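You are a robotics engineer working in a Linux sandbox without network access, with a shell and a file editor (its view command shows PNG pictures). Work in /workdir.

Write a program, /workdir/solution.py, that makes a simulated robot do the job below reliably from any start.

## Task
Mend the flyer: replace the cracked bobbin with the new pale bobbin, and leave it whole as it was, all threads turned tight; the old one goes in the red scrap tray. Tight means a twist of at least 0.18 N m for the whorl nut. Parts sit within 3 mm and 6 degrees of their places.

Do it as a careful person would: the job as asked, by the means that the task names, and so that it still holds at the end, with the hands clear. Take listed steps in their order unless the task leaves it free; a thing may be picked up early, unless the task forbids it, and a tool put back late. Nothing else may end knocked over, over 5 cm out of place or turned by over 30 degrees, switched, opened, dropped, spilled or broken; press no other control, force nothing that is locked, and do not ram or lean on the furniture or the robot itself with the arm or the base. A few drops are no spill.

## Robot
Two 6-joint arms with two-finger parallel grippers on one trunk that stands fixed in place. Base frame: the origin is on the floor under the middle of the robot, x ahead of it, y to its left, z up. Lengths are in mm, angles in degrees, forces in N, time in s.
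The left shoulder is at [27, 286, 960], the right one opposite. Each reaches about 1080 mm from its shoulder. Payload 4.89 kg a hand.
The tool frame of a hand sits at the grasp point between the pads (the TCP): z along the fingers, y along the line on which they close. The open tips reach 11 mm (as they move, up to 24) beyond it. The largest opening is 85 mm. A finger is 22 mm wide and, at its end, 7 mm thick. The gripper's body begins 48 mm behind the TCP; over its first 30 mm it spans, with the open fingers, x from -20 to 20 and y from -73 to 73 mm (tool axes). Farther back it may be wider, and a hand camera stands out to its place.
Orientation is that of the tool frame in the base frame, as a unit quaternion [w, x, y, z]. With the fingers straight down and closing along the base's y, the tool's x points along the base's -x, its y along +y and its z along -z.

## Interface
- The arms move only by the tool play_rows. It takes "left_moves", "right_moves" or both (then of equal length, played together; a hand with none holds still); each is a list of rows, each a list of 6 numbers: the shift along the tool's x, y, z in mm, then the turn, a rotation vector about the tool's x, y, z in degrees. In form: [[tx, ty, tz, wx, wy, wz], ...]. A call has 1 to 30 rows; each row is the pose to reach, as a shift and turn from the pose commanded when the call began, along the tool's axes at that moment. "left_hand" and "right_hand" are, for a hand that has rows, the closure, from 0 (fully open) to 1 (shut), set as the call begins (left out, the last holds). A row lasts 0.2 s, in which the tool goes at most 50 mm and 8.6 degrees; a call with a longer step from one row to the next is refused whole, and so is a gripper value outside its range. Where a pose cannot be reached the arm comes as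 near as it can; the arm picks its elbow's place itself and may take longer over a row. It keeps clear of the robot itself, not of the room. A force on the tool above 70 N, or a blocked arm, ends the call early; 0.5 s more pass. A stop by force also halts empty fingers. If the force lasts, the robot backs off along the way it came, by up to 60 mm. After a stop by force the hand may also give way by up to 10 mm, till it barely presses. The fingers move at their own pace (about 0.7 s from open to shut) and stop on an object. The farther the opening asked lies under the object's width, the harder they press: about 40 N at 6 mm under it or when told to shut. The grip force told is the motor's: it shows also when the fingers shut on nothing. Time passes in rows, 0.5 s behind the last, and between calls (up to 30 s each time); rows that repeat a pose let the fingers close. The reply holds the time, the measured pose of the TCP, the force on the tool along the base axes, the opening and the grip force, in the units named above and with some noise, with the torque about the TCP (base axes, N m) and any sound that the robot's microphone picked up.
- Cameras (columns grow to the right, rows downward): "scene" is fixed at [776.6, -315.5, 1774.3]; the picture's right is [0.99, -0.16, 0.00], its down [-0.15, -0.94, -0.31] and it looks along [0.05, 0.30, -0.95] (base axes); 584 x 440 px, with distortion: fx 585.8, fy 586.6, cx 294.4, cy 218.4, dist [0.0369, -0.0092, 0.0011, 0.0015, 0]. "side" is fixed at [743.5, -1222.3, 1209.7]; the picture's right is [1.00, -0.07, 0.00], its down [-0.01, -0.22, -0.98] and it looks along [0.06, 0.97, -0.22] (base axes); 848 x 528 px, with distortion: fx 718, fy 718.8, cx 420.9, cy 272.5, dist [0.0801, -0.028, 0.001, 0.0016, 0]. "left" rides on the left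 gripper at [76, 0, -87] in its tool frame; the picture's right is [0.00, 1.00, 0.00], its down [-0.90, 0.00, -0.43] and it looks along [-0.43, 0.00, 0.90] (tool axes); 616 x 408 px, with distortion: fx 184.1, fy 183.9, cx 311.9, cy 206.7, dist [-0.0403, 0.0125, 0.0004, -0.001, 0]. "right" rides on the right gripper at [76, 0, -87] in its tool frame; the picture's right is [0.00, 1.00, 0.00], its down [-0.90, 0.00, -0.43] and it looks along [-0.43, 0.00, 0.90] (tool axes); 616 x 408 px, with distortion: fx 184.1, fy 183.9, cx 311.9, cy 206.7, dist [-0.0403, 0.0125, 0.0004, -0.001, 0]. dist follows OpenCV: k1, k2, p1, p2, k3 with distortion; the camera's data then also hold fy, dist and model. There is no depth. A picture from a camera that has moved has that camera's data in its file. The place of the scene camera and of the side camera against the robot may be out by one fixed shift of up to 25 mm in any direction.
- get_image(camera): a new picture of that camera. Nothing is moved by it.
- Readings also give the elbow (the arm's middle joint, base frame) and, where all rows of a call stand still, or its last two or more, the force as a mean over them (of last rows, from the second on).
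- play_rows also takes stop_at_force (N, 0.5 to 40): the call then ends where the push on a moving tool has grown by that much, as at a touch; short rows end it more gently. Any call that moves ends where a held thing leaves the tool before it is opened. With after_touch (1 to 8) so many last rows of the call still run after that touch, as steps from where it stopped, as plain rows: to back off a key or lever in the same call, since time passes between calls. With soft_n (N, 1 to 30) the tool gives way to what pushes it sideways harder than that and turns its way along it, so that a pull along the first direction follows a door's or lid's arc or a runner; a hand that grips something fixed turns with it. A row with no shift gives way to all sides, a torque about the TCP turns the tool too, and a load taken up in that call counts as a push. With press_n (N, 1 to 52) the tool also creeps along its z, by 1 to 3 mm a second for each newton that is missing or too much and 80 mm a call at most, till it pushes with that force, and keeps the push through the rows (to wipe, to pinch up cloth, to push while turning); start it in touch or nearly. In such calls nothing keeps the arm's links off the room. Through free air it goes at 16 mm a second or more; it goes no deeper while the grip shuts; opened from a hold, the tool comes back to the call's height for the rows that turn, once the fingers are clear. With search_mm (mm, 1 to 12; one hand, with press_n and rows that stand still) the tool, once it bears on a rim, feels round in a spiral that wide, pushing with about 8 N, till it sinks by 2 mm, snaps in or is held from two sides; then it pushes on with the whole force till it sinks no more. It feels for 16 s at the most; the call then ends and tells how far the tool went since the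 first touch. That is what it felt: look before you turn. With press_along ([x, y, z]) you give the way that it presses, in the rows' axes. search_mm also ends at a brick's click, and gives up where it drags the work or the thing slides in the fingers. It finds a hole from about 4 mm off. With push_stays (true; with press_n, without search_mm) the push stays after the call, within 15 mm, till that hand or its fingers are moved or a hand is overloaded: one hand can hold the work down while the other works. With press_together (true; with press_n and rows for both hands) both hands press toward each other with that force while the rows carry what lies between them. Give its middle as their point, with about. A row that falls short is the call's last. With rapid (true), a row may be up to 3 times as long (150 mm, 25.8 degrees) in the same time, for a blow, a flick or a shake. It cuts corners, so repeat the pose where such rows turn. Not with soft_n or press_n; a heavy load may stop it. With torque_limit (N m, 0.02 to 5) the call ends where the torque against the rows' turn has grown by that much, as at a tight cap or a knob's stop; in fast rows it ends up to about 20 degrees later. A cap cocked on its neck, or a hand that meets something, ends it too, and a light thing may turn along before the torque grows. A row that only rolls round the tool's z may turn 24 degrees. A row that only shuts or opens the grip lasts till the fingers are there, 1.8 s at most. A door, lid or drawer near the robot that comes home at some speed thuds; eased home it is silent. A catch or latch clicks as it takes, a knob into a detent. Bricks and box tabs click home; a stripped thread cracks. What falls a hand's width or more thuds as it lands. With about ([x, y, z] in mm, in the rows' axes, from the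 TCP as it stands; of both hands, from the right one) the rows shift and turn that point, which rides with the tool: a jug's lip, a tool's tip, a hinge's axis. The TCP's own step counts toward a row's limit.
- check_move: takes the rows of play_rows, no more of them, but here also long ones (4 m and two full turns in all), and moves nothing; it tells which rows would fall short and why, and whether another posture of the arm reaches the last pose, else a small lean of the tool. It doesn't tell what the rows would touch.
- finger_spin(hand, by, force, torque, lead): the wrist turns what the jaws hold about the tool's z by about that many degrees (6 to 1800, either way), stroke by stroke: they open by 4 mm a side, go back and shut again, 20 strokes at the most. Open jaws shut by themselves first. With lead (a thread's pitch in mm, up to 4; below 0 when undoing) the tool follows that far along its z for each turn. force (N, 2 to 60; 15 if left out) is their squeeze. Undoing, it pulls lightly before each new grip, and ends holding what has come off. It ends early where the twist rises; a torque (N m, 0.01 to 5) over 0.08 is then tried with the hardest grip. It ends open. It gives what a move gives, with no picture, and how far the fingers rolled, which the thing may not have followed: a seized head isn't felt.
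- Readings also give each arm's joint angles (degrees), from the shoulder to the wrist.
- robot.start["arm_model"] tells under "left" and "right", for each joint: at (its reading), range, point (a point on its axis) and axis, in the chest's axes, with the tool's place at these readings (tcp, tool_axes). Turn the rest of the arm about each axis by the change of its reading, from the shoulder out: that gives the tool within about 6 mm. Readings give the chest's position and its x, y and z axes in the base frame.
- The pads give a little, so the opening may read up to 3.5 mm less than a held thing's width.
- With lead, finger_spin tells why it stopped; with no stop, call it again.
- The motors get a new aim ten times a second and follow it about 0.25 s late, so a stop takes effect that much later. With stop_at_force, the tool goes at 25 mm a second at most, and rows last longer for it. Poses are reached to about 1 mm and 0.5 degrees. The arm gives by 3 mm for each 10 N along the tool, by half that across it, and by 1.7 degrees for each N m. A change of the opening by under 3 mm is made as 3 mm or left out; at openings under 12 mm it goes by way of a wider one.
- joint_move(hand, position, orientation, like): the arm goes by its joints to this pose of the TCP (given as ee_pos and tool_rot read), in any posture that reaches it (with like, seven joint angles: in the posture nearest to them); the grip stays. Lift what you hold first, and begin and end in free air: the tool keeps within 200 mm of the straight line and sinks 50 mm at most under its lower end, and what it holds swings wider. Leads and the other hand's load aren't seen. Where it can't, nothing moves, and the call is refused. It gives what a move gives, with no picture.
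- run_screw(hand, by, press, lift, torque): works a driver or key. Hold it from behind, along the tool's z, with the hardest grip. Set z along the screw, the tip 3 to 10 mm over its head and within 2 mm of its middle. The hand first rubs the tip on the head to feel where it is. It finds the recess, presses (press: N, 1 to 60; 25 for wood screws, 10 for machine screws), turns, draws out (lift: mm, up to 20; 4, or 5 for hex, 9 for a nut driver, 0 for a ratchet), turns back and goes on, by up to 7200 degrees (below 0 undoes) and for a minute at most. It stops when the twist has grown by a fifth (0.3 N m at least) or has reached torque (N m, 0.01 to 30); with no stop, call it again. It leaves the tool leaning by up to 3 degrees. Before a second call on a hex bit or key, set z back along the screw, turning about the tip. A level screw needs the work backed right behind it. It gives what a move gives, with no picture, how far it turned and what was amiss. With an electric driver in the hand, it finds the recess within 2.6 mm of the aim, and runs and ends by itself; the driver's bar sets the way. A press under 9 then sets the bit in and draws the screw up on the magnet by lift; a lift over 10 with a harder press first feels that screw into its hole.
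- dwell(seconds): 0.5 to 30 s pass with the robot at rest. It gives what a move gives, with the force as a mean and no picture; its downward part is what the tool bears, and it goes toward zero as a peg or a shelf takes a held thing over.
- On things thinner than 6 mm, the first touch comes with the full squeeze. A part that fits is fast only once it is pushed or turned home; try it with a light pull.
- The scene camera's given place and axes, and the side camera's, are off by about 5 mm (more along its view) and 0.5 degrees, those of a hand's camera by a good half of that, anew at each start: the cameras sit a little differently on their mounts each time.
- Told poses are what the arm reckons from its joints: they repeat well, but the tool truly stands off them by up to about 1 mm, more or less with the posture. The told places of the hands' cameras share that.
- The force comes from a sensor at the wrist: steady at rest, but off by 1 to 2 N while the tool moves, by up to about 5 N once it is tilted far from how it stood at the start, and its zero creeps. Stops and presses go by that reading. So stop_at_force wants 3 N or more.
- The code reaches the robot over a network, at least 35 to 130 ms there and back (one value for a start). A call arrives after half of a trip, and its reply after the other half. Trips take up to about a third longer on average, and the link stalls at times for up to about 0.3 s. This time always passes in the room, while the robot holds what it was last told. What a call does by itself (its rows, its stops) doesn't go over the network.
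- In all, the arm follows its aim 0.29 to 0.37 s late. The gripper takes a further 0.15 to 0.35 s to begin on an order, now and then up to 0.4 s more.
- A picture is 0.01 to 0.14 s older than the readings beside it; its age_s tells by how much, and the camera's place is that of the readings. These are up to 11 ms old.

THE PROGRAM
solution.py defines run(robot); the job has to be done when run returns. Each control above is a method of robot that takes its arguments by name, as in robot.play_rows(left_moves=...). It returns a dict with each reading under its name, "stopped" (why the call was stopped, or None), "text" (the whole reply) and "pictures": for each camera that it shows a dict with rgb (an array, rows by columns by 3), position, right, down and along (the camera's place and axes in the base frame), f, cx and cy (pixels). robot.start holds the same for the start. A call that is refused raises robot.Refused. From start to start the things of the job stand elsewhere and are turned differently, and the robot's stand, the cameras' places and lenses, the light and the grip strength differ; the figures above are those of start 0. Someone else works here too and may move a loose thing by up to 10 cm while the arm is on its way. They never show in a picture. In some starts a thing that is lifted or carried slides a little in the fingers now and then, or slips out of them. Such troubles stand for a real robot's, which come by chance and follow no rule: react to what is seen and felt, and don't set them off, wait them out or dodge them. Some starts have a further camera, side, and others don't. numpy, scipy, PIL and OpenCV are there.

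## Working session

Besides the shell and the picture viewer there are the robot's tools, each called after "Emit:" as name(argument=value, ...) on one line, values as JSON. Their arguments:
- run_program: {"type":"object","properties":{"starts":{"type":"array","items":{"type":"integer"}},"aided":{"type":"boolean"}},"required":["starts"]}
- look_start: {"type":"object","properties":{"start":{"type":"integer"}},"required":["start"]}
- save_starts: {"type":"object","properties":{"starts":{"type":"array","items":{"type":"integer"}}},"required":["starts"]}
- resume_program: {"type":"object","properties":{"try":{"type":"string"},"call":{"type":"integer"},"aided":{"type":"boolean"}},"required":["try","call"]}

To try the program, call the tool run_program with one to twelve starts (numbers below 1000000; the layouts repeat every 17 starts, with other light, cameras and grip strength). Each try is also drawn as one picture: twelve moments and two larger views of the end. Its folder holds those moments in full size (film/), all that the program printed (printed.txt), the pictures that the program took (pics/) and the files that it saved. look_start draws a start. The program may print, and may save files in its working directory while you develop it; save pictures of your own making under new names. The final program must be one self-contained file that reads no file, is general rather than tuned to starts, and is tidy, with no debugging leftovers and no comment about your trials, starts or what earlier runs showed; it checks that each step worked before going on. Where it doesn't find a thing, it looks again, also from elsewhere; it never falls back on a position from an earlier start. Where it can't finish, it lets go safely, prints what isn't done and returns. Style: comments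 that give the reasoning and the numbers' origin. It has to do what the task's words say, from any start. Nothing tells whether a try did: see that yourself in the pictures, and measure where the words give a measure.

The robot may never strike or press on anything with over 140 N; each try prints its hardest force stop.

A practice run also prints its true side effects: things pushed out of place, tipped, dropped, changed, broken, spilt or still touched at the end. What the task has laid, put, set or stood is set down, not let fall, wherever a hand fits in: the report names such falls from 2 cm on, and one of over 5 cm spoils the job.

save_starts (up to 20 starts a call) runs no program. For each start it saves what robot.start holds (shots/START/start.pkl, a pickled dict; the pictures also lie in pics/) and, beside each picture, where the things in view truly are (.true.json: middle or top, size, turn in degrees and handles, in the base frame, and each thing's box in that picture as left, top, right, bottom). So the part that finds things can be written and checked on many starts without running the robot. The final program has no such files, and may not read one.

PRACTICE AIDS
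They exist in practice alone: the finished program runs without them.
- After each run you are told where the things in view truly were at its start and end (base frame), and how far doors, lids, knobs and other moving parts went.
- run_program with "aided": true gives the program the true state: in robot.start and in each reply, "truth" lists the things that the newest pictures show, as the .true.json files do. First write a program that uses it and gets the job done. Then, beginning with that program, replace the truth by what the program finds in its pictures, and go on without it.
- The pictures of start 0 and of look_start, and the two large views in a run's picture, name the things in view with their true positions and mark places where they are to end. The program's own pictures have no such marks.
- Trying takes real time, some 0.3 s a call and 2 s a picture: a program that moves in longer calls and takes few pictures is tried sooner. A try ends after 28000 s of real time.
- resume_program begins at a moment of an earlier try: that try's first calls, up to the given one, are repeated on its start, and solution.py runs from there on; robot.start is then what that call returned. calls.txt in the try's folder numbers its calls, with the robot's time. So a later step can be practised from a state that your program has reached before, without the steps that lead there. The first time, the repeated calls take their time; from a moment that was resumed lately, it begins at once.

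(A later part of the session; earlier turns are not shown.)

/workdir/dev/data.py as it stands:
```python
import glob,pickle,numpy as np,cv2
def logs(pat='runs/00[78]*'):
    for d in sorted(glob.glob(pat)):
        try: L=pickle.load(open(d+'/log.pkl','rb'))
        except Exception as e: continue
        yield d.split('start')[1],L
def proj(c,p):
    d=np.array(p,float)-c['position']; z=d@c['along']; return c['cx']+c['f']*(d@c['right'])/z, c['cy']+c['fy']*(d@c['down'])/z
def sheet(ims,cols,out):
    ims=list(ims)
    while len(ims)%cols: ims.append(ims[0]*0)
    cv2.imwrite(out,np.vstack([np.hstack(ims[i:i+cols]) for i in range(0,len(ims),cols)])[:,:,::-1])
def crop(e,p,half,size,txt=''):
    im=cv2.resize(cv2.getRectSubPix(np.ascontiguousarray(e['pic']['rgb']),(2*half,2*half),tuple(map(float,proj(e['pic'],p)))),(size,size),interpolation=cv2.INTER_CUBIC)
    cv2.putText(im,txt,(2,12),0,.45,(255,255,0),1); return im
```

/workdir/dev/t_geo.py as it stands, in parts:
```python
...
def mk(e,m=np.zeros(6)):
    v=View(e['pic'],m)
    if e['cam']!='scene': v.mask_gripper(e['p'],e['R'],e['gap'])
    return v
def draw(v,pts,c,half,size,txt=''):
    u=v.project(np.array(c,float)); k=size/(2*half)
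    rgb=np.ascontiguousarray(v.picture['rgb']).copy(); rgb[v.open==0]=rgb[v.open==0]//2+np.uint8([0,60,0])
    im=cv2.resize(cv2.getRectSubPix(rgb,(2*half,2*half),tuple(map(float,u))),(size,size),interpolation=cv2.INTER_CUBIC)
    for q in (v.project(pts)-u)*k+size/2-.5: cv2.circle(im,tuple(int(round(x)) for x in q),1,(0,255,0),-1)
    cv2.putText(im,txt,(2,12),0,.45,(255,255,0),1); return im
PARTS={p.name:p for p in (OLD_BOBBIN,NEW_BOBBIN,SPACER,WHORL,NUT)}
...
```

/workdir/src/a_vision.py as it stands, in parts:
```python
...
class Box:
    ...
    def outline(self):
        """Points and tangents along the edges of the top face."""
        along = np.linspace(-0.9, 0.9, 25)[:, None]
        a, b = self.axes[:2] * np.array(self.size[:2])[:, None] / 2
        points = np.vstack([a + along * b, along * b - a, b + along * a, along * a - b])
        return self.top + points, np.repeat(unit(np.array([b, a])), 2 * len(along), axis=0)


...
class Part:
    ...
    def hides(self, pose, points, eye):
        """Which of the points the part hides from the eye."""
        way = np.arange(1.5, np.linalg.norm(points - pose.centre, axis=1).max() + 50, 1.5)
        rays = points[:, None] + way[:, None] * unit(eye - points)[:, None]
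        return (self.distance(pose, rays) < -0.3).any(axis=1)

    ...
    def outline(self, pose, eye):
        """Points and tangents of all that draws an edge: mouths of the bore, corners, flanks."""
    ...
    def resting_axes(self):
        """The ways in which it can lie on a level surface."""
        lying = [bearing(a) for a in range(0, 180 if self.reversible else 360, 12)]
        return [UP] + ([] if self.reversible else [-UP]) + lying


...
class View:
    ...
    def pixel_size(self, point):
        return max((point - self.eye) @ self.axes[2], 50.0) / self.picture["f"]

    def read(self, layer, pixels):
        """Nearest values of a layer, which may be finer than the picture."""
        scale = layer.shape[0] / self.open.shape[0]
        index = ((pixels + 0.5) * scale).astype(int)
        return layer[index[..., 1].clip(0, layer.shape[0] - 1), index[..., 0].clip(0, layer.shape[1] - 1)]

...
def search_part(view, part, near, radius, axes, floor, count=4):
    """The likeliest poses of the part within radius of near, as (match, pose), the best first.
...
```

```bash
cd /workdir && cat > dev/t_part.py <<'EOF'
import sys,time; sys.path[:0]=['dev','src']
from t_geo import *
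M=pickle.load(open('/tmp/M.pkl','rb'))
ims=[]
tags=sys.argv[1].split(',')
for s,L in logs():
  maincam=[e['cam'] for e in L if e['tag']=='calib'][0]
  for e in L:
    tag,_,name=e['tag'].partition(':')
    if tag in('survey','overview'): name='pale bobbin'
    if tag not in tags or not name: continue
    v=mk(e,M[s] if e['cam']==maincam else np.zeros(6)); T=e['truth']; t=time.time(); part=PARTS[name]
    c=np.array(T[name]['centre'])
    found=search_part(v,part,c+[23,-17,0],120,part.resting_axes(),lambda P:np.full(np.shape(P)[:-1],748.))
    print(s,e['cam'],e['tag'],'tilt',T[name]['tilt'],'t %.1f'%(time.time()-t),*['| %.2f %s %.0f'%(m,(p.centre-c).round(1),p.lean) for m,p in found[:3]])
    if found:
        p=found[0][1]; P=part.outline(p,v.eye)[0]
        ims.append(draw(v,P[~part.hides(p,P,v.eye)],c,int(part.radius*2.2/v.pixel_size(c))+3,200,s+' %.2f'%found[0][0]))
sheet(ims,9,'/tmp/m0.png')
EOF
python3 dev/t_part.py hover,lost
```

```text
3 right hover:grooved whorl tilt 0 t 2.4 | 0.62 [  43.7  -15.  -126. ] 90 | 0.59 [  45.   -15.1 -126. ] 90 | 0.51 [  62.1  -35.4 -126. ] 90
3 right hover:nylon spacer tilt 0 t 0.9 | 0.73 [  71.5   37.4 -127. ] 90 | 0.58 [  64.2   31.6 -136. ] 0 | 0.50 [  63.8   31.  -127. ] 90
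3 right hover:cracked bobbin tilt 0 t 2.0 | 0.33 [ 40.8  16.2 -68. ] 90 | 0.32 [ 64.4  -5.7 -68. ] 90 | 0.30 [ 18.4  10.6 -68. ] 90
3 left hover:pale bobbin tilt 0 t 5.1 | 0.80 [ 0.4 -0.1  0. ] 0 | 0.32 [162.9  11.2 -12. ] 90 | 0.32 [130.3 -12.4 -12. ] 90
3 right hover:nylon spacer tilt 0 t 1.2 | 0.85 [0.5 0.6 0. ] 0 | 0.35 [ 0.3 -0.4  9. ] 90 | 0.28 [-11.9  -9.5   9. ] 90
3 right hover:grooved whorl tilt 0 t 3.9 | 0.82 [0.4 0.6 0. ] 0 | 0.61 [0.5 0.5 0. ] 180 | 0.31 [-12.6 -21.8  19. ] 90
3 right hover:whorl nut tilt 0 t 6.2 | 0.78 [0.3 0.4 0. ] 0 | 0.50 [0.7 1.  0. ] 180 | 0.23 [  35.7 -129.1    6. ] 90
4 right hover:grooved whorl tilt 0 t 2.1 | 0.57 [  64.1   40.  -126. ] 90 | 0.53 [  55.8   39.4 -126. ] 90 | 0.50 [  69.2   40.9 -126. ] 90
4 right hover:nylon spacer tilt 0 t 0.9 | 0.56 [  99.5  -11.7 -127. ] 90 | 0.54 [  71.3   -9.6 -136. ] 0 | 0.53 [  67.9   -9.3 -127. ] 90
4 right hover:cracked bobbin tilt 0 t 2.0 | 0.42 [169.8  -8.3 -68. ] 90 | 0.38 [ -3.6   1.2 -56. ] 0 | 0.33 [ 73.9  22.6 -68. ] 90
4 right hover:pale bobbin tilt 0 t 4.9 | 0.88 [0.3 0.9 0. ] 0 | 0.40 [ -39.7 -109.7  -12. ] 90 | 0.32 [ 104.1 -145.   -12. ] 90
4 right hover:nylon spacer tilt 0 t 1.6 | 0.74 [0.2 0.8 0. ] 0 | 0.59 [-108.7   56.9    9. ] 90 | 0.43 [100.3 -20.3   9. ] 90
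4 right hover:grooved whorl tilt 0 t 3.2 | 0.77 [-0.6  0.6  0. ] 0 | 0.62 [-0.7  0.3  0. ] 180 | 0.34 [-31.8  -8.9  19. ] 90
4 right hover:whorl nut tilt 0 t 3.9 | 0.76 [ 0.2 -0.4  0. ] 0 | 0.46 [ 0.8 -0.6  0. ] 180 | 0.34 [112.9  96.    6. ] 90
5 left hover:grooved whorl tilt 0 t 2.6 | 0.46 [  14.4   34.9 -126. ] 90 | 0.43 [  11.    38.3 -126. ] 90 | 0.39 [  17.3  -35.2 -126. ] 90
5 left hover:nylon spacer tilt 0 t 0.9 | 0.70 [  91.8  -22.7 -127. ] 90 | 0.60 [  71.   -19.6 -136. ] 0 | 0.54 [  68.   -19.1 -127. ] 90
5 left hover:cracked bobbin tilt 0 t 2.0 | 0.36 [ 92.5 118.7 -68. ] 90 | 0.32 [ 48.5 -22.2 -68. ] 90 | 0.31 [ 52.1 -10.3 -68. ] 90
5 left hover:pale bobbin tilt 0 t 4.3 | 0.80 [-0.6 -0.5  0. ] 0 | 0.26 [-114.2   52.8  -12. ] 90 | 0.23 [-50.2 115.4 -12. ] 90
5 left hover:nylon spacer tilt 0 t 0.9 | 0.76 [-0.5  0.3  0. ] 0 | 0.40 [-8.7 -8.3  9. ] 90 | 0.32 [-1.4  0.8  9. ] 90
5 left hover:grooved whorl tilt 0 t 3.4 | 0.76 [ 0.4 -0.7  0. ] 0 | 0.51 [-0.6 -0.7  0. ] 180 | 0.30 [-19.6  16.2  19. ] 90
5 left hover:whorl nut tilt 0 t 7.5 | 0.76 [ 0.2 -0.4  0. ] 0 | 0.47 [ 1.8 -1.   0. ] 180 | 0.33 [19.6 96.1  6. ] 90
6 right hover:grooved whorl tilt 0 t 2.0 | 0.65 [  66.2  -24.9 -126. ] 90 | 0.64 [  57.7  -24.2 -126. ] 90 | 0.61 [  34.5   54.7 -126. ] 90
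6 right hover:nylon spacer tilt 0 t 0.9 | 0.69 [  76.1   26.1 -127. ] 90 | 0.65 [  73.5   26.9 -136. ] 0 | 0.62 [ 103.4   38.7 -127. ] 90
6 right hover:cracked bobbin tilt 0 t 1.9 | 0.38 [ 83.8   3.7 -68. ] 90 | 0.34 [ 12.6   8.9 -56. ] 0 | 0.33 [ 61.9   0.9 -68. ] 90
6 right hover:pale bobbin tilt 0 t 6.3 | 0.83 [ 0.1 -0.7  0. ] 0 | 0.42 [111.1  -3.6 -12. ] 90 | 0.22 [161.1  34.9 -12. ] 90
6 right lost:pale bobbin tilt 90 t 2.7 | 0.72 [-0.4  0.6  1. ] 90 | 0.38 [ 20.3 -80.4   1. ] 90 | 0.36 [ -28.2 -127.9    1. ] 90
6 right lost:pale bobbin tilt 90 t 2.7 | 0.71 [-0.4  0.5  1. ] 90 | 0.37 [-0.7 14.6  1. ] 90 | 0.37 [ -28.6 -127.8    1. ] 90
0 right hover:grooved whorl tilt 0 t 2.3 | 0.54 [  52.2  -27.2 -126. ] 90 | 0.54 [  54.8  -14.5 -126. ] 90 | 0.54 [ -23.2   60.2 -126. ] 90
0 right hover:nylon spacer tilt 0 t 1.0 | 0.73 [  69.    37.3 -127. ] 90 | 0.67 [  84.5   49.3 -127. ] 90 | 0.60 [  61.3   35.  -136. ] 0
0 right hover:cracked bobbin tilt 0 t 2.2 | 0.41 [ 48.4  16.4 -68. ] 90 | 0.31 [ 73.    0.4 -68. ] 90 | 0.30 [ 24.7  11.9 -68. ] 90
0 left hover:pale bobbin tilt 0 t 6.5 | 0.78 [-4.1  2.6  0. ] 0 | 0.30 [-93.4 -74.3 -12. ] 90 | 0.25 [168.9  -3.3 -12. ] 90
0 right hover:nylon spacer tilt 0 t 1.7 | 0.76 [ 0.1 -0.2  0. ] 0 | 0.48 [-125.9   74.7    9. ] 90 | 0.25 [-0.7 -0.5  9. ] 90
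0 right hover:grooved whorl tilt 0 t 4.6 | 0.73 [0.4 0.4 0. ] 0 | 0.52 [0.2 0.6 0. ] 180 | 0.31 [ -9.5 -25.4  19. ] 90
0 right hover:whorl nut tilt 0 t 7.0 | 0.78 [ 0.5 -0.3  0. ] 0 | 0.55 [  39.9 -148.8    6. ] 90 | 0.53 [  -5.2 -100.5    6. ] 90
10 right hover:grooved whorl tilt 0 t 2.3 | 0.57 [  53.3  -29.6 -126. ] 90 | 0.52 [  31.4   59.4 -126. ] 90 | 0.44 [  45.5  -28.8 -126. ] 90
10 right hover:nylon spacer tilt 0 t 0.9 | 0.62 [  68.8   30.9 -136. ] 0 | 0.59 [  65.7   28.9 -127. ] 90 | 0.55 [  95.    44.8 -127. ] 90
10 right hover:cracked bobbin tilt 0 t 1.9 | 0.38 [ 54.3  15.  -68. ] 90 | 0.34 [ 78.4  -2.  -68. ] 90 | 0.29 [ 29.1   9.4 -68. ] 90
10 right hover:pale bobbin tilt 0 t 4.6 | 0.87 [-0.4 -0.5  0. ] 0 | 0.29 [160.8 -56.5 -12. ] 90 | 0.27 [ 12.2  -2.5 -12. ] 90
10 right hover:nylon spacer tilt 0 t 1.5 | 0.83 [0.5 0.1 0. ] 0 | 0.43 [  1.2 -10.4   9. ] 90 | 0.35 [ 0.4 -0.7  9. ] 90
10 right hover:grooved whorl tilt 0 t 4.1 | 0.81 [0.3 0.  0. ] 0 | 0.58 [0.2 0.1 0. ] 180 | 0.39 [-22.2  -2.3  19. ] 90
10 right hover:whorl nut tilt 0 t 6.2 | 0.72 [-0.2  0.5  0. ] 0 | 0.45 [-0.1  0.6  0. ] 180 | 0.30 [  28.2 -124.4    6. ] 90
11 right hover:grooved whorl tilt 0 t 2.1 | 0.52 [  61.4   -6.6 -126. ] 90 | 0.49 [  20.2   73.8 -126. ] 90 | 0.47 [  20.2   74.8 -126. ] 90
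11 right hover:nylon spacer tilt 0 t 1.0 | 0.63 [  67.    45.5 -127. ] 90 | 0.61 [  60.9   39.6 -136. ] 0 | 0.50 [  18.6   91.8 -127. ] 90
11 right hover:cracked bobbin tilt 0 t 2.1 | 0.39 [ 12.2   6.9 -56. ] 0 | 0.37 [ 40.9  31.7 -68. ] 90 | 0.37 [ 18.6   4.8 -68. ] 90
11 left hover:pale bobbin tilt 0 t 6.0 | 0.84 [-0.   0.9  0. ] 0 | 0.44 [137.1 -93.9 -12. ] 90 | 0.40 [108.8 -74.6 -12. ] 90
11 right hover:nylon spacer tilt 0 t 1.1 | 0.83 [ 0.3 -0.5  0. ] 0 | 0.35 [-5.7 -6.3  9. ] 90 | 0.14 [-7.2  2.2  9. ] 90
11 right hover:grooved whorl tilt 0 t 4.0 | 0.85 [0.4 0.7 0. ] 0 | 0.59 [0.5 0.8 0. ] 180 | 0.21 [ -9.9 -28.9  19. ] 90
11 right hover:whorl nut tilt 0 t 5.9 | 0.79 [0.8 0.6 0. ] 0 | 0.59 [130.5  24.1   6. ] 90 | 0.35 [  38.  -136.4    6. ] 90
12 right hover:grooved whorl tilt 0 t 2.1 | 0.52 [  59.4   -2.2 -126. ] 90 | 0.38 [  16.9   55.3 -126. ] 90 | 0.38 [  14.2   52.6 -126. ] 90
12 right hover:nylon spacer tilt 0 t 0.9 | 0.63 [  75.   57. -127.] 90 | 0.61 [  58.1   42.7 -136. ] 0 | 0.60 [  61.5   43.6 -127. ] 90
12 right hover:cracked bobbin tilt 0 t 2.0 | 0.41 [  8.5  12.8 -56. ] 0 | 0.35 [ 23.   19.4 -68. ] 90 | 0.33 [ 25.7  -1.9 -68. ] 90
12 right hover:pale bobbin tilt 0 t 4.9 | 0.86 [ 0.2 -0.5  0. ] 0 | 0.35 [156.8  72.3 -12. ] 90 | 0.34 [ -98.8 -103.8  -12. ] 90
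12 right hover:nylon spacer tilt 0 t 1.5 | 0.89 [ 0.2 -0.3  0. ] 0 | 0.48 [-16.5  -2.3   9. ] 90 | 0.38 [-8.2  5.9  9. ] 90
12 right hover:grooved whorl tilt 0 t 4.5 | 0.80 [ 0.  -0.1  0. ] 0 | 0.57 [ 0.  -0.2  0. ] 180 | 0.32 [-13.6 -11.6  19. ] 90
12 right hover:whorl nut tilt 0 t 7.5 | 0.84 [-0.4  0.3  0. ] 0 | 0.60 [  31.9 -133.1    6. ] 90 | 0.55 [-48.9 -56.2   6. ] 90
13 left hover:grooved whorl tilt 0 t 2.1 | 0.60 [  15.   -75.3 -126. ] 90 | 0.58 [  18.5  -40.7 -126. ] 90 | 0.55 [  25.4  -47.1 -126. ] 90
13 left hover:nylon spacer tilt 0 t 1.0 | 0.67 [  68.5  -25.  -136. ] 0 | 0.58 [  94.2  -33.3 -127. ] 90 | 0.56 [  72.3  -23.7 -127. ] 90
13 left hover:cracked bobbin tilt 0 t 2.0 | 0.42 [ 88.6 131.4 -68. ] 90 | 0.37 [ 60.6 -52.3 -68. ] 90 | 0.34 [ 41.5 -28.2 -68. ] 90
13 left hover:pale bobbin tilt 0 t 7.1 | 0.95 [-0.3  1.   0. ] 0 | 0.30 [  96.4 -148.7  -12. ] 90 | 0.28 [169.7 -66.2 -12. ] 90
13 left hover:pale bobbin tilt 0 t 5.7 | 0.91 [-0.1  0.6  0. ] 0 | 0.34 [-126.4   22.2  -12. ] 90 | 0.34 [-60.9  83.  -12. ] 90
13 left hover:pale bobbin tilt 0 t 5.6 | 0.89 [-0.1  0.3  0. ] 0 | 0.39 [-112.9   35.1  -12. ] 90 | 0.39 [-57.5  86.8 -12. ] 90
13 left hover:nylon spacer tilt 0 t 1.4 | 0.87 [0.2 1.1 0. ] 0 | 0.34 [-0.6  1.5  9. ] 90 | 0.33 [-0.8  1.7  9. ] 90
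13 left hover:grooved whorl tilt 0 t 2.2 | 0.84 [0.2 1.  0. ] 0 | 0.60 [-0.2  0.8  0. ] 180 | 0.35 [-17.5   1.6  19. ] 90
13 left hover:whorl nut tilt 0 t 6.9 | 0.81 [0.7 0.1 0. ] 0 | 0.49 [ 1.3 -0.   0. ] 180 | 0.39 [ 46.8 133.1   6. ] 90
14 left hover:grooved whorl tilt 0 t 1.8 | 0.60 [  11.8  -44.5 -126. ] 90 | 0.53 [  51.5   11.6 -126. ] 90 | 0.50 [  55.4   11.1 -126. ] 90
14 left hover:nylon spacer tilt 0 t 1.0 | 0.69 [  88.3  -47.3 -127. ] 90 | 0.68 [  66.2  -37.6 -136. ] 0 | 0.54 [  62.8  -35.6 -127. ] 90
14 left hover:cracked bobbin tilt 0 t 2.0 | 0.38 [ -8.7 -14.8 -68. ] 90 | 0.37 [  8.7 -15.9 -68. ] 90 | 0.35 [ 20.6  -2.5 -56. ] 0
14 left hover:pale bobbin tilt 0 t 4.7 | 0.90 [ 1.1 -0.3  0. ] 0 | 0.42 [166.3 -78.9 -12. ] 90 | 0.34 [170.1 -56.5 -12. ] 90
14 left hover:nylon spacer tilt 0 t 1.4 | 0.82 [ 0.8 -0.4  0. ] 0 | 0.37 [ 0.1 -0.1  9. ] 90 | 0.25 [-5.1 -6.7  9. ] 90
14 left hover:grooved whorl tilt 0 t 2.3 | 0.79 [0.9 0.4 0. ] 0 | 0.60 [1.  0.5 0. ] 180 | 0.37 [-16.2   2.3  19. ] 90
14 left hover:whorl nut tilt 0 t 8.9 | 0.75 [ 1.5 -0.4  0. ] 0 | 0.49 [ 2.  -0.3  0. ] 180 | 0.44 [ 4.2 88.6  6. ] 90
14 left lost:whorl nut tilt 180 t 2.1 | 0.82 [1.  0.2 0. ] 0 | 0.79 [ 1.4 -0.3  0. ] 180 | 0.34 [-7.8 88.8  6. ] 90
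14 left lost:whorl nut tilt 180 t 2.2 | 0.82 [1.1 0.2 0. ] 0 | 0.79 [ 1.4 -0.4  0. ] 180 | 0.51 [0.5 1.6 6. ] 90
15 right hover:grooved whorl tilt 0 t 2.1 | 0.62 [  32.4   60.2 -126. ] 90 | 0.53 [  57.2  -24.8 -126. ] 90 | 0.49 [  41.6   70.2 -126. ] 90
15 right hover:nylon spacer tilt 0 t 0.9 | 0.77 [  74.9   31.4 -127. ] 90 | 0.67 [  86.1   40.6 -127. ] 90 | 0.66 [  94.3   43.  -127. ] 90
15 right hover:cracked bobbin tilt 0 t 2.3 | 0.34 [ 13.6  27.1 -68. ] 90 | 0.33 [  6.6  34.1 -68. ] 90 | 0.33 [ 28.9   8.5 -68. ] 90
15 right hover:pale bobbin tilt 0 t 6.4 | 0.89 [ 0.3 -0.3  0. ] 0 | 0.38 [125.2  47.5 -12. ] 90 | 0.38 [103.6 130.2 -12. ] 90
15 right hover:nylon spacer tilt 0 t 2.1 | 0.89 [ 0.3 -0.4  0. ] 0 | 0.75 [-98.8 -79.4   9. ] 90 | 0.42 [-101.1  -45.8    9. ] 90
15 right hover:grooved whorl tilt 0 t 2.6 | 0.53 [-6.2 -3.2  0. ] 180 | 0.52 [-4.2 -1.1  0. ] 0 | 0.36 [-18.   -7.5  19. ] 90
15 right hover:grooved whorl tilt 0 t 2.9 | 0.84 [0.3 0.1 0. ] 0 | 0.60 [ 0.5 -0.1  0. ] 180 | 0.35 [-11.1 -13.2  19. ] 90
15 right hover:whorl nut tilt 0 t 5.0 | 0.82 [1.  0.2 0. ] 0 | 0.51 [-96. -12.   6.] 90 | 0.40 [-14.1 -85.6   6. ] 90
16 left lost:whorl nut tilt 0 t 1.7 | 0.60 [ -91.1   37.  -163. ] 90 | 0.48 [ -89.3   39.5 -163. ] 90 | 0.46 [ -51.6  -17.7 -163. ] 90
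16 left lost:whorl nut tilt 0 t 1.9 | 0.59 [ -57.2  -16.3 -163. ] 90 | 0.50 [ -91.9   37.6 -163. ] 90 | 0.40 [ -64.7   72.3 -163. ] 90
2 left hover:grooved whorl tilt 0 t 2.8 | 0.66 [  14.7  -66.3 -126. ] 90 | 0.60 [   5.6  -43.6 -126. ] 90 | 0.54 [  63.2    1.  -126. ] 90
2 left hover:nylon spacer tilt 0 t 0.9 | 0.78 [  74.5  -54.5 -127. ] 90 | 0.75 [  62.6  -45.8 -127. ] 90 | 0.63 [  59.5  -45.2 -136. ] 0
2 left hover:cracked bobbin tilt 0 t 2.1 | 0.35 [ 39.7 -44.6 -68. ] 90 | 0.34 [ 26.6   8.1 -68. ] 90 | 0.33 [ 11.5  -6.1 -56. ] 0
2 left hover:pale bobbin tilt 0 t 5.3 | 0.89 [0.2 0.5 0. ] 0 | 0.37 [150.9  -4.8 -12. ] 90 | 0.35 [152.1 -26.  -12. ] 90
2 left lost:pale bobbin tilt 90 t 2.1 | 0.74 [-1.  -0.1  1. ] 90 | 0.48 [137.2  18.1   1. ] 90 | 0.46 [125.7  25.5   1. ] 90
2 left lost:pale bobbin tilt 90 t 2.1 | 0.75 [-0.9 -0.   1. ] 90 | 0.50 [137.5  18.3   1. ] 90 | 0.43 [126.6  29.3   1. ] 90
7 right hover:grooved whorl tilt 0 t 2.1 | 0.57 [  17.5   41.7 -126. ] 90 | 0.46 [  24.2  -57.3 -126. ] 90 | 0.44 [  31.    54.7 -126. ] 90
7 right hover:nylon spacer tilt 0 t 1.0 | 0.77 [  92.7   34.9 -127. ] 90 | 0.61 [  68.    25.3 -136. ] 0 | 0.46 [  -4.5   12.6 -127. ] 90
7 right hover:cracked bobbin tilt 0 t 2.0 | 0.38 [ 18.3  -0.7 -68. ] 90 | 0.35 [ 52.8  53.1 -68. ] 90 | 0.29 [ 52.8  63.8 -68. ] 90
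7 right hover:pale bobbin tilt 0 t 5.3 | 0.89 [ 0.9 -0.5  0. ] 0 | 0.30 [146.3  17.3 -12. ] 90 | 0.24 [122.6  35.7   0. ] 0
7 right hover:nylon spacer tilt 0 t 1.1 | 0.77 [0.5 0.1 0. ] 0 | 0.29 [-0.1 -1.1  9. ] 90 | 0.28 [-10.6 -14.1   9. ] 90
7 right hover:grooved whorl tilt 0 t 3.1 | 0.76 [ 1.2 -0.3  0. ] 0 | 0.56 [ 1.  -0.3  0. ] 180 | 0.31 [  2.  -12.9  19. ] 90
7 right hover:whorl nut tilt 0 t 5.9 | 0.73 [ 1.  -0.4  0. ] 0 | 0.47 [  14.  -128.1    6. ] 90 | 0.40 [ 1.1 -0.2  0. ] 180
8 right hover:grooved whorl tilt 0 t 1.9 | 0.54 [   3.9   41.2 -126. ] 90 | 0.43 [  46.7   -3.3 -126. ] 90 | 0.43 [  26.1    1.  -126. ] 90
8 right hover:nylon spacer tilt 0 t 0.9 | 0.66 [  74.1   58.2 -127. ] 90 | 0.63 [  54.7   42.1 -136. ] 0 | 0.46 [  52.2   51.  -127. ] 90
8 right hover:cracked bobbin tilt 0 t 1.9 | 0.36 [ 34.6  34.3 -68. ] 90 | 0.34 [ 43.1  22.7 -68. ] 90 | 0.31 [  7.8  11.  -56. ] 0
8 right hover:pale bobbin tilt 0 t 5.5 | 0.86 [ 0.3 -1.6  0. ] 0 | 0.41 [140.5 -59.5 -12. ] 90 | 0.30 [ 68.  -38.9 -12. ] 90
8 right hover:nylon spacer tilt 0 t 1.1 | 0.82 [-0.4 -0.4  0. ] 0 | 0.32 [-0.6 -1.   9. ] 90 | 0.27 [-0.2 -1.3  9. ] 90
8 right hover:grooved whorl tilt 0 t 2.9 | 0.79 [-0.  -0.9  0. ] 0 | 0.57 [-0.5 -1.2  0. ] 180 | 0.33 [-11.8   3.4  19. ] 90
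8 right hover:whorl nut tilt 0 t 6.4 | 0.77 [ 0.4 -0.7  0. ] 0 | 0.49 [  29.4 -131.4    6. ] 90 | 0.43 [1.3 0.5 0. ] 180
8 right lost:whorl nut tilt 180 t 3.0 | 0.77 [-0.3 -0.6  0. ] 180 | 0.75 [-0.4 -0.8  0. ] 0 | 0.62 [147.6 -78.8   6. ] 90
8 right lost:whorl nut tilt 180 t 3.3 | 0.77 [-0.8 -0.9  0. ] 0 | 0.76 [-0.1 -0.4  0. ] 180 | 0.68 [122.8 -75.1   6. ] 90
9 right hover:grooved whorl tilt 0 t 1.9 | 0.61 [  24.7   65.2 -126. ] 90 | 0.60 [  23.6   79.3 -126. ] 90 | 0.54 [  35.1   69.8 -126. ] 90
9 right hover:nylon spacer tilt 0 t 1.0 | 0.70 [  97.    50.3 -127. ] 90 | 0.63 [  68.7   36.2 -136. ] 0 | 0.59 [   7.7   20.  -127. ] 90
9 right hover:cracked bobbin tilt 0 t 1.9 | 0.42 [ 51.2  65.1 -68. ] 90 | 0.33 [ 26.7  31.4 -68. ] 90 | 0.31 [ 10.4  13.9 -56. ] 0
9 right hover:pale bobbin tilt 0 t 5.7 | 0.84 [-0.1 -1.   0. ] 0 | 0.39 [120.2  30.4 -12. ] 90 | 0.33 [ 95.2 100.6 -12. ] 90
9 right hover:nylon spacer tilt 0 t 1.0 | 0.84 [ 0.3 -0.5  0. ] 0 | 0.42 [-0.6 -0.7  9. ] 90 | 0.32 [ -4.  -12.9   9. ] 90
9 right hover:grooved whorl tilt 0 t 2.6 | 0.81 [-0.3 -0.3  0. ] 0 | 0.60 [-0.2 -0.3  0. ] 180 | 0.33 [ -5.5 -18.3  19. ] 90
9 right hover:whorl nut tilt 0 t 7.0 | 0.82 [-0.4  0.2  0. ] 0 | 0.59 [  28.7 -148.8    6. ] 90 | 0.40 [ -15.  -100.2    6. ] 90
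```

```bash
cd /workdir && python3 - <<'EOF'
import glob,re,numpy as np
for f in sorted(glob.glob('runs/00[78]*')):
    try: t=open(f+'/out.txt').read()
    except: t=open(f+'/printed.txt').read()
    ref=None
    for l in t.split('\n'):
        m=re.match(r'(\w+)\s+(\w+ \w+)\s+t ([\d.]+) rel \[(.*?)\] tilt (\d+) at \[(.*?)\] gap ([\d.]+) ([\d.]+) F \[(.*?)\] ?(.*)',l)
        if not m: continue
        tag,name,tt,rel,tilt,at,gap,gf,F,st=m.groups(); rel=np.array(rel.split(),float)
        if tag in('grip','pull'): ref=rel; t0=float(tt); g0=gap
        elif tag in('off','up','turned','carried','over','low') and ref is not None:
            if np.abs(rel-ref).max()>1.3 or int(tilt)>1: print(f[5:],tag,name,'dt %.1f'%(float(tt)-t0),(rel-ref).round(1),'tilt',tilt,g0,gap,at if np.abs(rel-ref).max()>10 else '')
        elif tag=='in':
            z=float(at.split(',')[2]); seat={'pale bobbin':844,'nylon spacer':888,'grooved whorl':902,'whorl nut':924}[name]
            if z>seat+1: print('   IN',f[5:],name,z-seat,rel,'tilt',tilt,'F',F)
        elif tag=='placed':
            z=float(at.split(',')[2]); seat={'pale bobbin':844,'nylon spacer':888,'grooved whorl':902,'whorl nut':924}[name]
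            if abs(z-seat)>1: print('   PLACED',f[5:],name,z-seat,'tilt',tilt)
EOF
python3 - <<'EOF'
import sys; sys.path[:0]=['/workdir/dev','/workdir/src']
import os; os.chdir('/workdir')
from data import *
ims=[]
for s,L in logs('runs/008_start[79]'):
    for e in L:
        tag,_,name=e['tag'].partition(':')
        if tag in('over','placed'):
            c=np.r_[e['truth']['spinning flyer']['centre'][:2],915]
            ims.append(crop(e,e['p']+e['R'][:,2]*45,70,420,e['tag']))
sheet(ims,4,'/tmp/m0.png')
EOF
```

```text
   IN 007_start3 pale bobbin 87.0 [ 3.1 -0.  47. ] tilt 1 F  0.2  0.3 -0.6
   IN 007_start3 grooved whorl 31.0 [-0.7 -0.1 11.9] tilt 1 F -0.1 -0.6 -0.3
007_start4 carried whorl nut dt 6.8 [-1.  -1.4 -0.6] tilt 0 25.6 25.6 
   IN 007_start4 nylon spacer 7.0 [ 1.8 -0.5 21.1] tilt 0 F -0.7  0.1 -0.1
   IN 007_start4 whorl nut 6.0 [ 0.1 -0.4 20.2] tilt 0 F -0.3  0.3 -0.5
   IN 007_start5 nylon spacer 8.0 [ 0.4  0.8 20.2] tilt 0 F  0.2  0.3 -0.1
007_start6 over pale bobbin dt 4.6 [  8.5 114.7 198.4] tilt 90 55.6 0.0 818.0, 16.0, 775.0
008_start0 low grooved whorl dt 5.2 [-0.3  0.4  1.4] tilt 0 53.3 53.3 
008_start10 carried grooved whorl dt 3.2 [ 0.7 -0.6 -2.4] tilt 0 53.2 53.2 
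008_start10 over grooved whorl dt 4.0 [ 0.1 -0.8 -3. ] tilt 0 53.2 53.2 
   IN 008_start10 grooved whorl 30.0 [0.3 0.2 9.6] tilt 0 F  1.   0.4 -1. 
   IN 008_start12 grooved whorl 14.0 [ 1.   0.2 11.8] tilt 0 F  0.9  0.8 -1.2
008_start13 turned whorl nut dt 5.0 [ 0.3 -1.7 -0.2] tilt 0 25.7 25.7 
008_start13 carried whorl nut dt 7.4 [-0.9 -2.  -0.3] tilt 0 25.7 25.7 
008_start13 low whorl nut dt 9.0 [-0.6 -1.4  0.3] tilt 0 25.7 25.7 
   IN 008_start13 nylon spacer 7.0 [ 1.6 -0.9 20.9] tilt 1 F  2.1  0.1 -0.7
   IN 008_start13 grooved whorl 15.0 [-0.1 -0.9 11.6] tilt 0 F 0.3 0.  0.8
008_start14 up whorl nut dt 1.7 [ -6.3 -30.3 190.7] tilt 180 25.9 0.0 374.0, 134.0, 755.0
   IN 008_start15 pale bobbin 11.0 [-0.1 -0.1 47.5] tilt 0 F  0.  -0.2 -0.6
   IN 008_start15 nylon spacer 7.0 [ 0.5 -0.3 21.3] tilt 0 F  0.1 -0.1 -0.4
008_start16 off whorl nut dt 1.7 [ 0.4 -0.1 25.1] tilt 0 26.4 0.0 723.0, 6.0, 924.0
008_start2 up pale bobbin dt 1.9 [  6.1 -14.8 199.3] tilt 100 53.5 42.4 621.0, 176.0, 781.0
008_start7 carried whorl nut dt 6.1 [-0.5  1.7 -0.2] tilt 0 26.4 26.4 
   IN 008_start7 nylon spacer 8.0 [ 0.3  0.2 20.4] tilt 1 F -0.1  0.2  1.6
   IN 008_start7 whorl nut 6.0 [ 0.7  0.2 17.9] tilt 0 F -0.2  0.   0.3
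008_start8 turned whorl nut dt 4.2 [-1.5  0.2  0.2] tilt 0 26.5 26.5 
008_start8 up whorl nut dt 1.5 [ -2.  -40.1 165.5] tilt 180 26.5 0.0 444.0, 44.0, 755.0
```

View /tmp/m0.png

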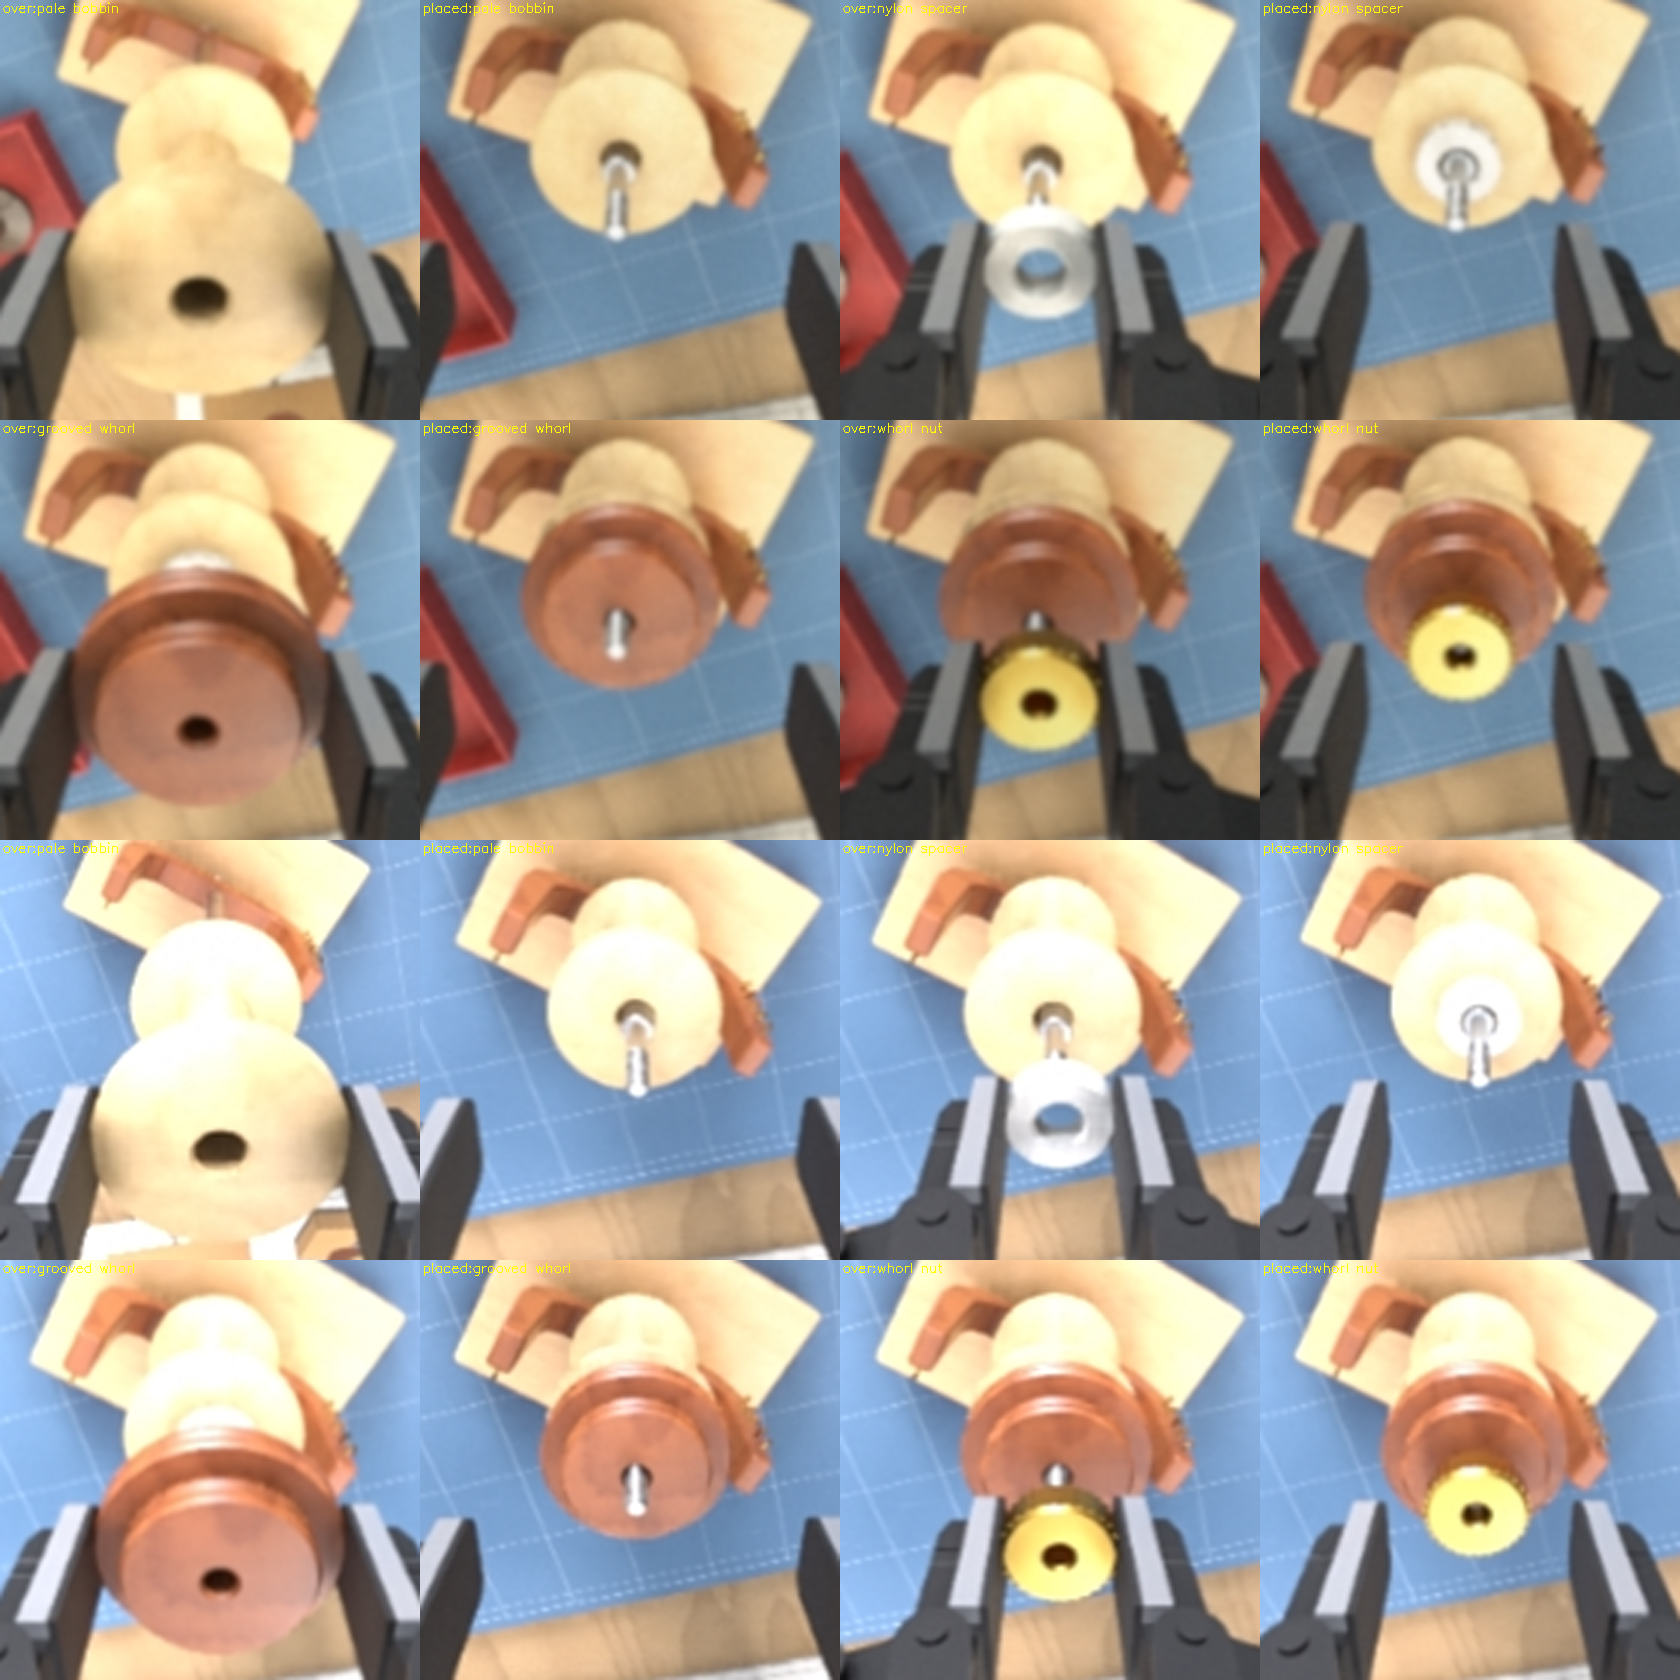

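```bash
cd /workdir && cat > dev/t_inv.py <<'EOF'
import sys,time; sys.path[:0]=['dev','src']
from t_geo import *
M=pickle.load(open('/tmp/M.pkl','rb'))
ims=[]
for s,L in logs():
  if s not in('8','14','2','6'): continue
  seen=set()
  for e in L:
    tag,_,name=e['tag'].partition(':')
    if e['tag'] not in('hover:whorl nut','lost:whorl nut','lost:pale bobbin','grip:whorl nut') or e['tag'] in seen: continue
    seen.add(e['tag'])
    v=mk(e,M[s]); T=e['truth']; part=PARTS[name]; c=np.array(T[name]['centre'])
    found=search_part(v,part,c,20,part.resting_axes(),lambda P:np.full(np.shape(P)[:-1],748.))
    h=int(part.radius*2.2/v.pixel_size(c))+3
    ims.append(draw(v,np.zeros((0,3)),c,h,300,s+e['tag']))
    for m,p in found[:2]:
        P=part.outline(p,v.eye)[0]
        ims.append(draw(v,P[~part.hides(p,P,v.eye)],c,h,300,'%.2f lean %.0f'%(m,p.lean)))
sheet(ims,6,'/tmp/m0.png')
EOF
python3 dev/t_inv.py
```

```text
(no output)
```

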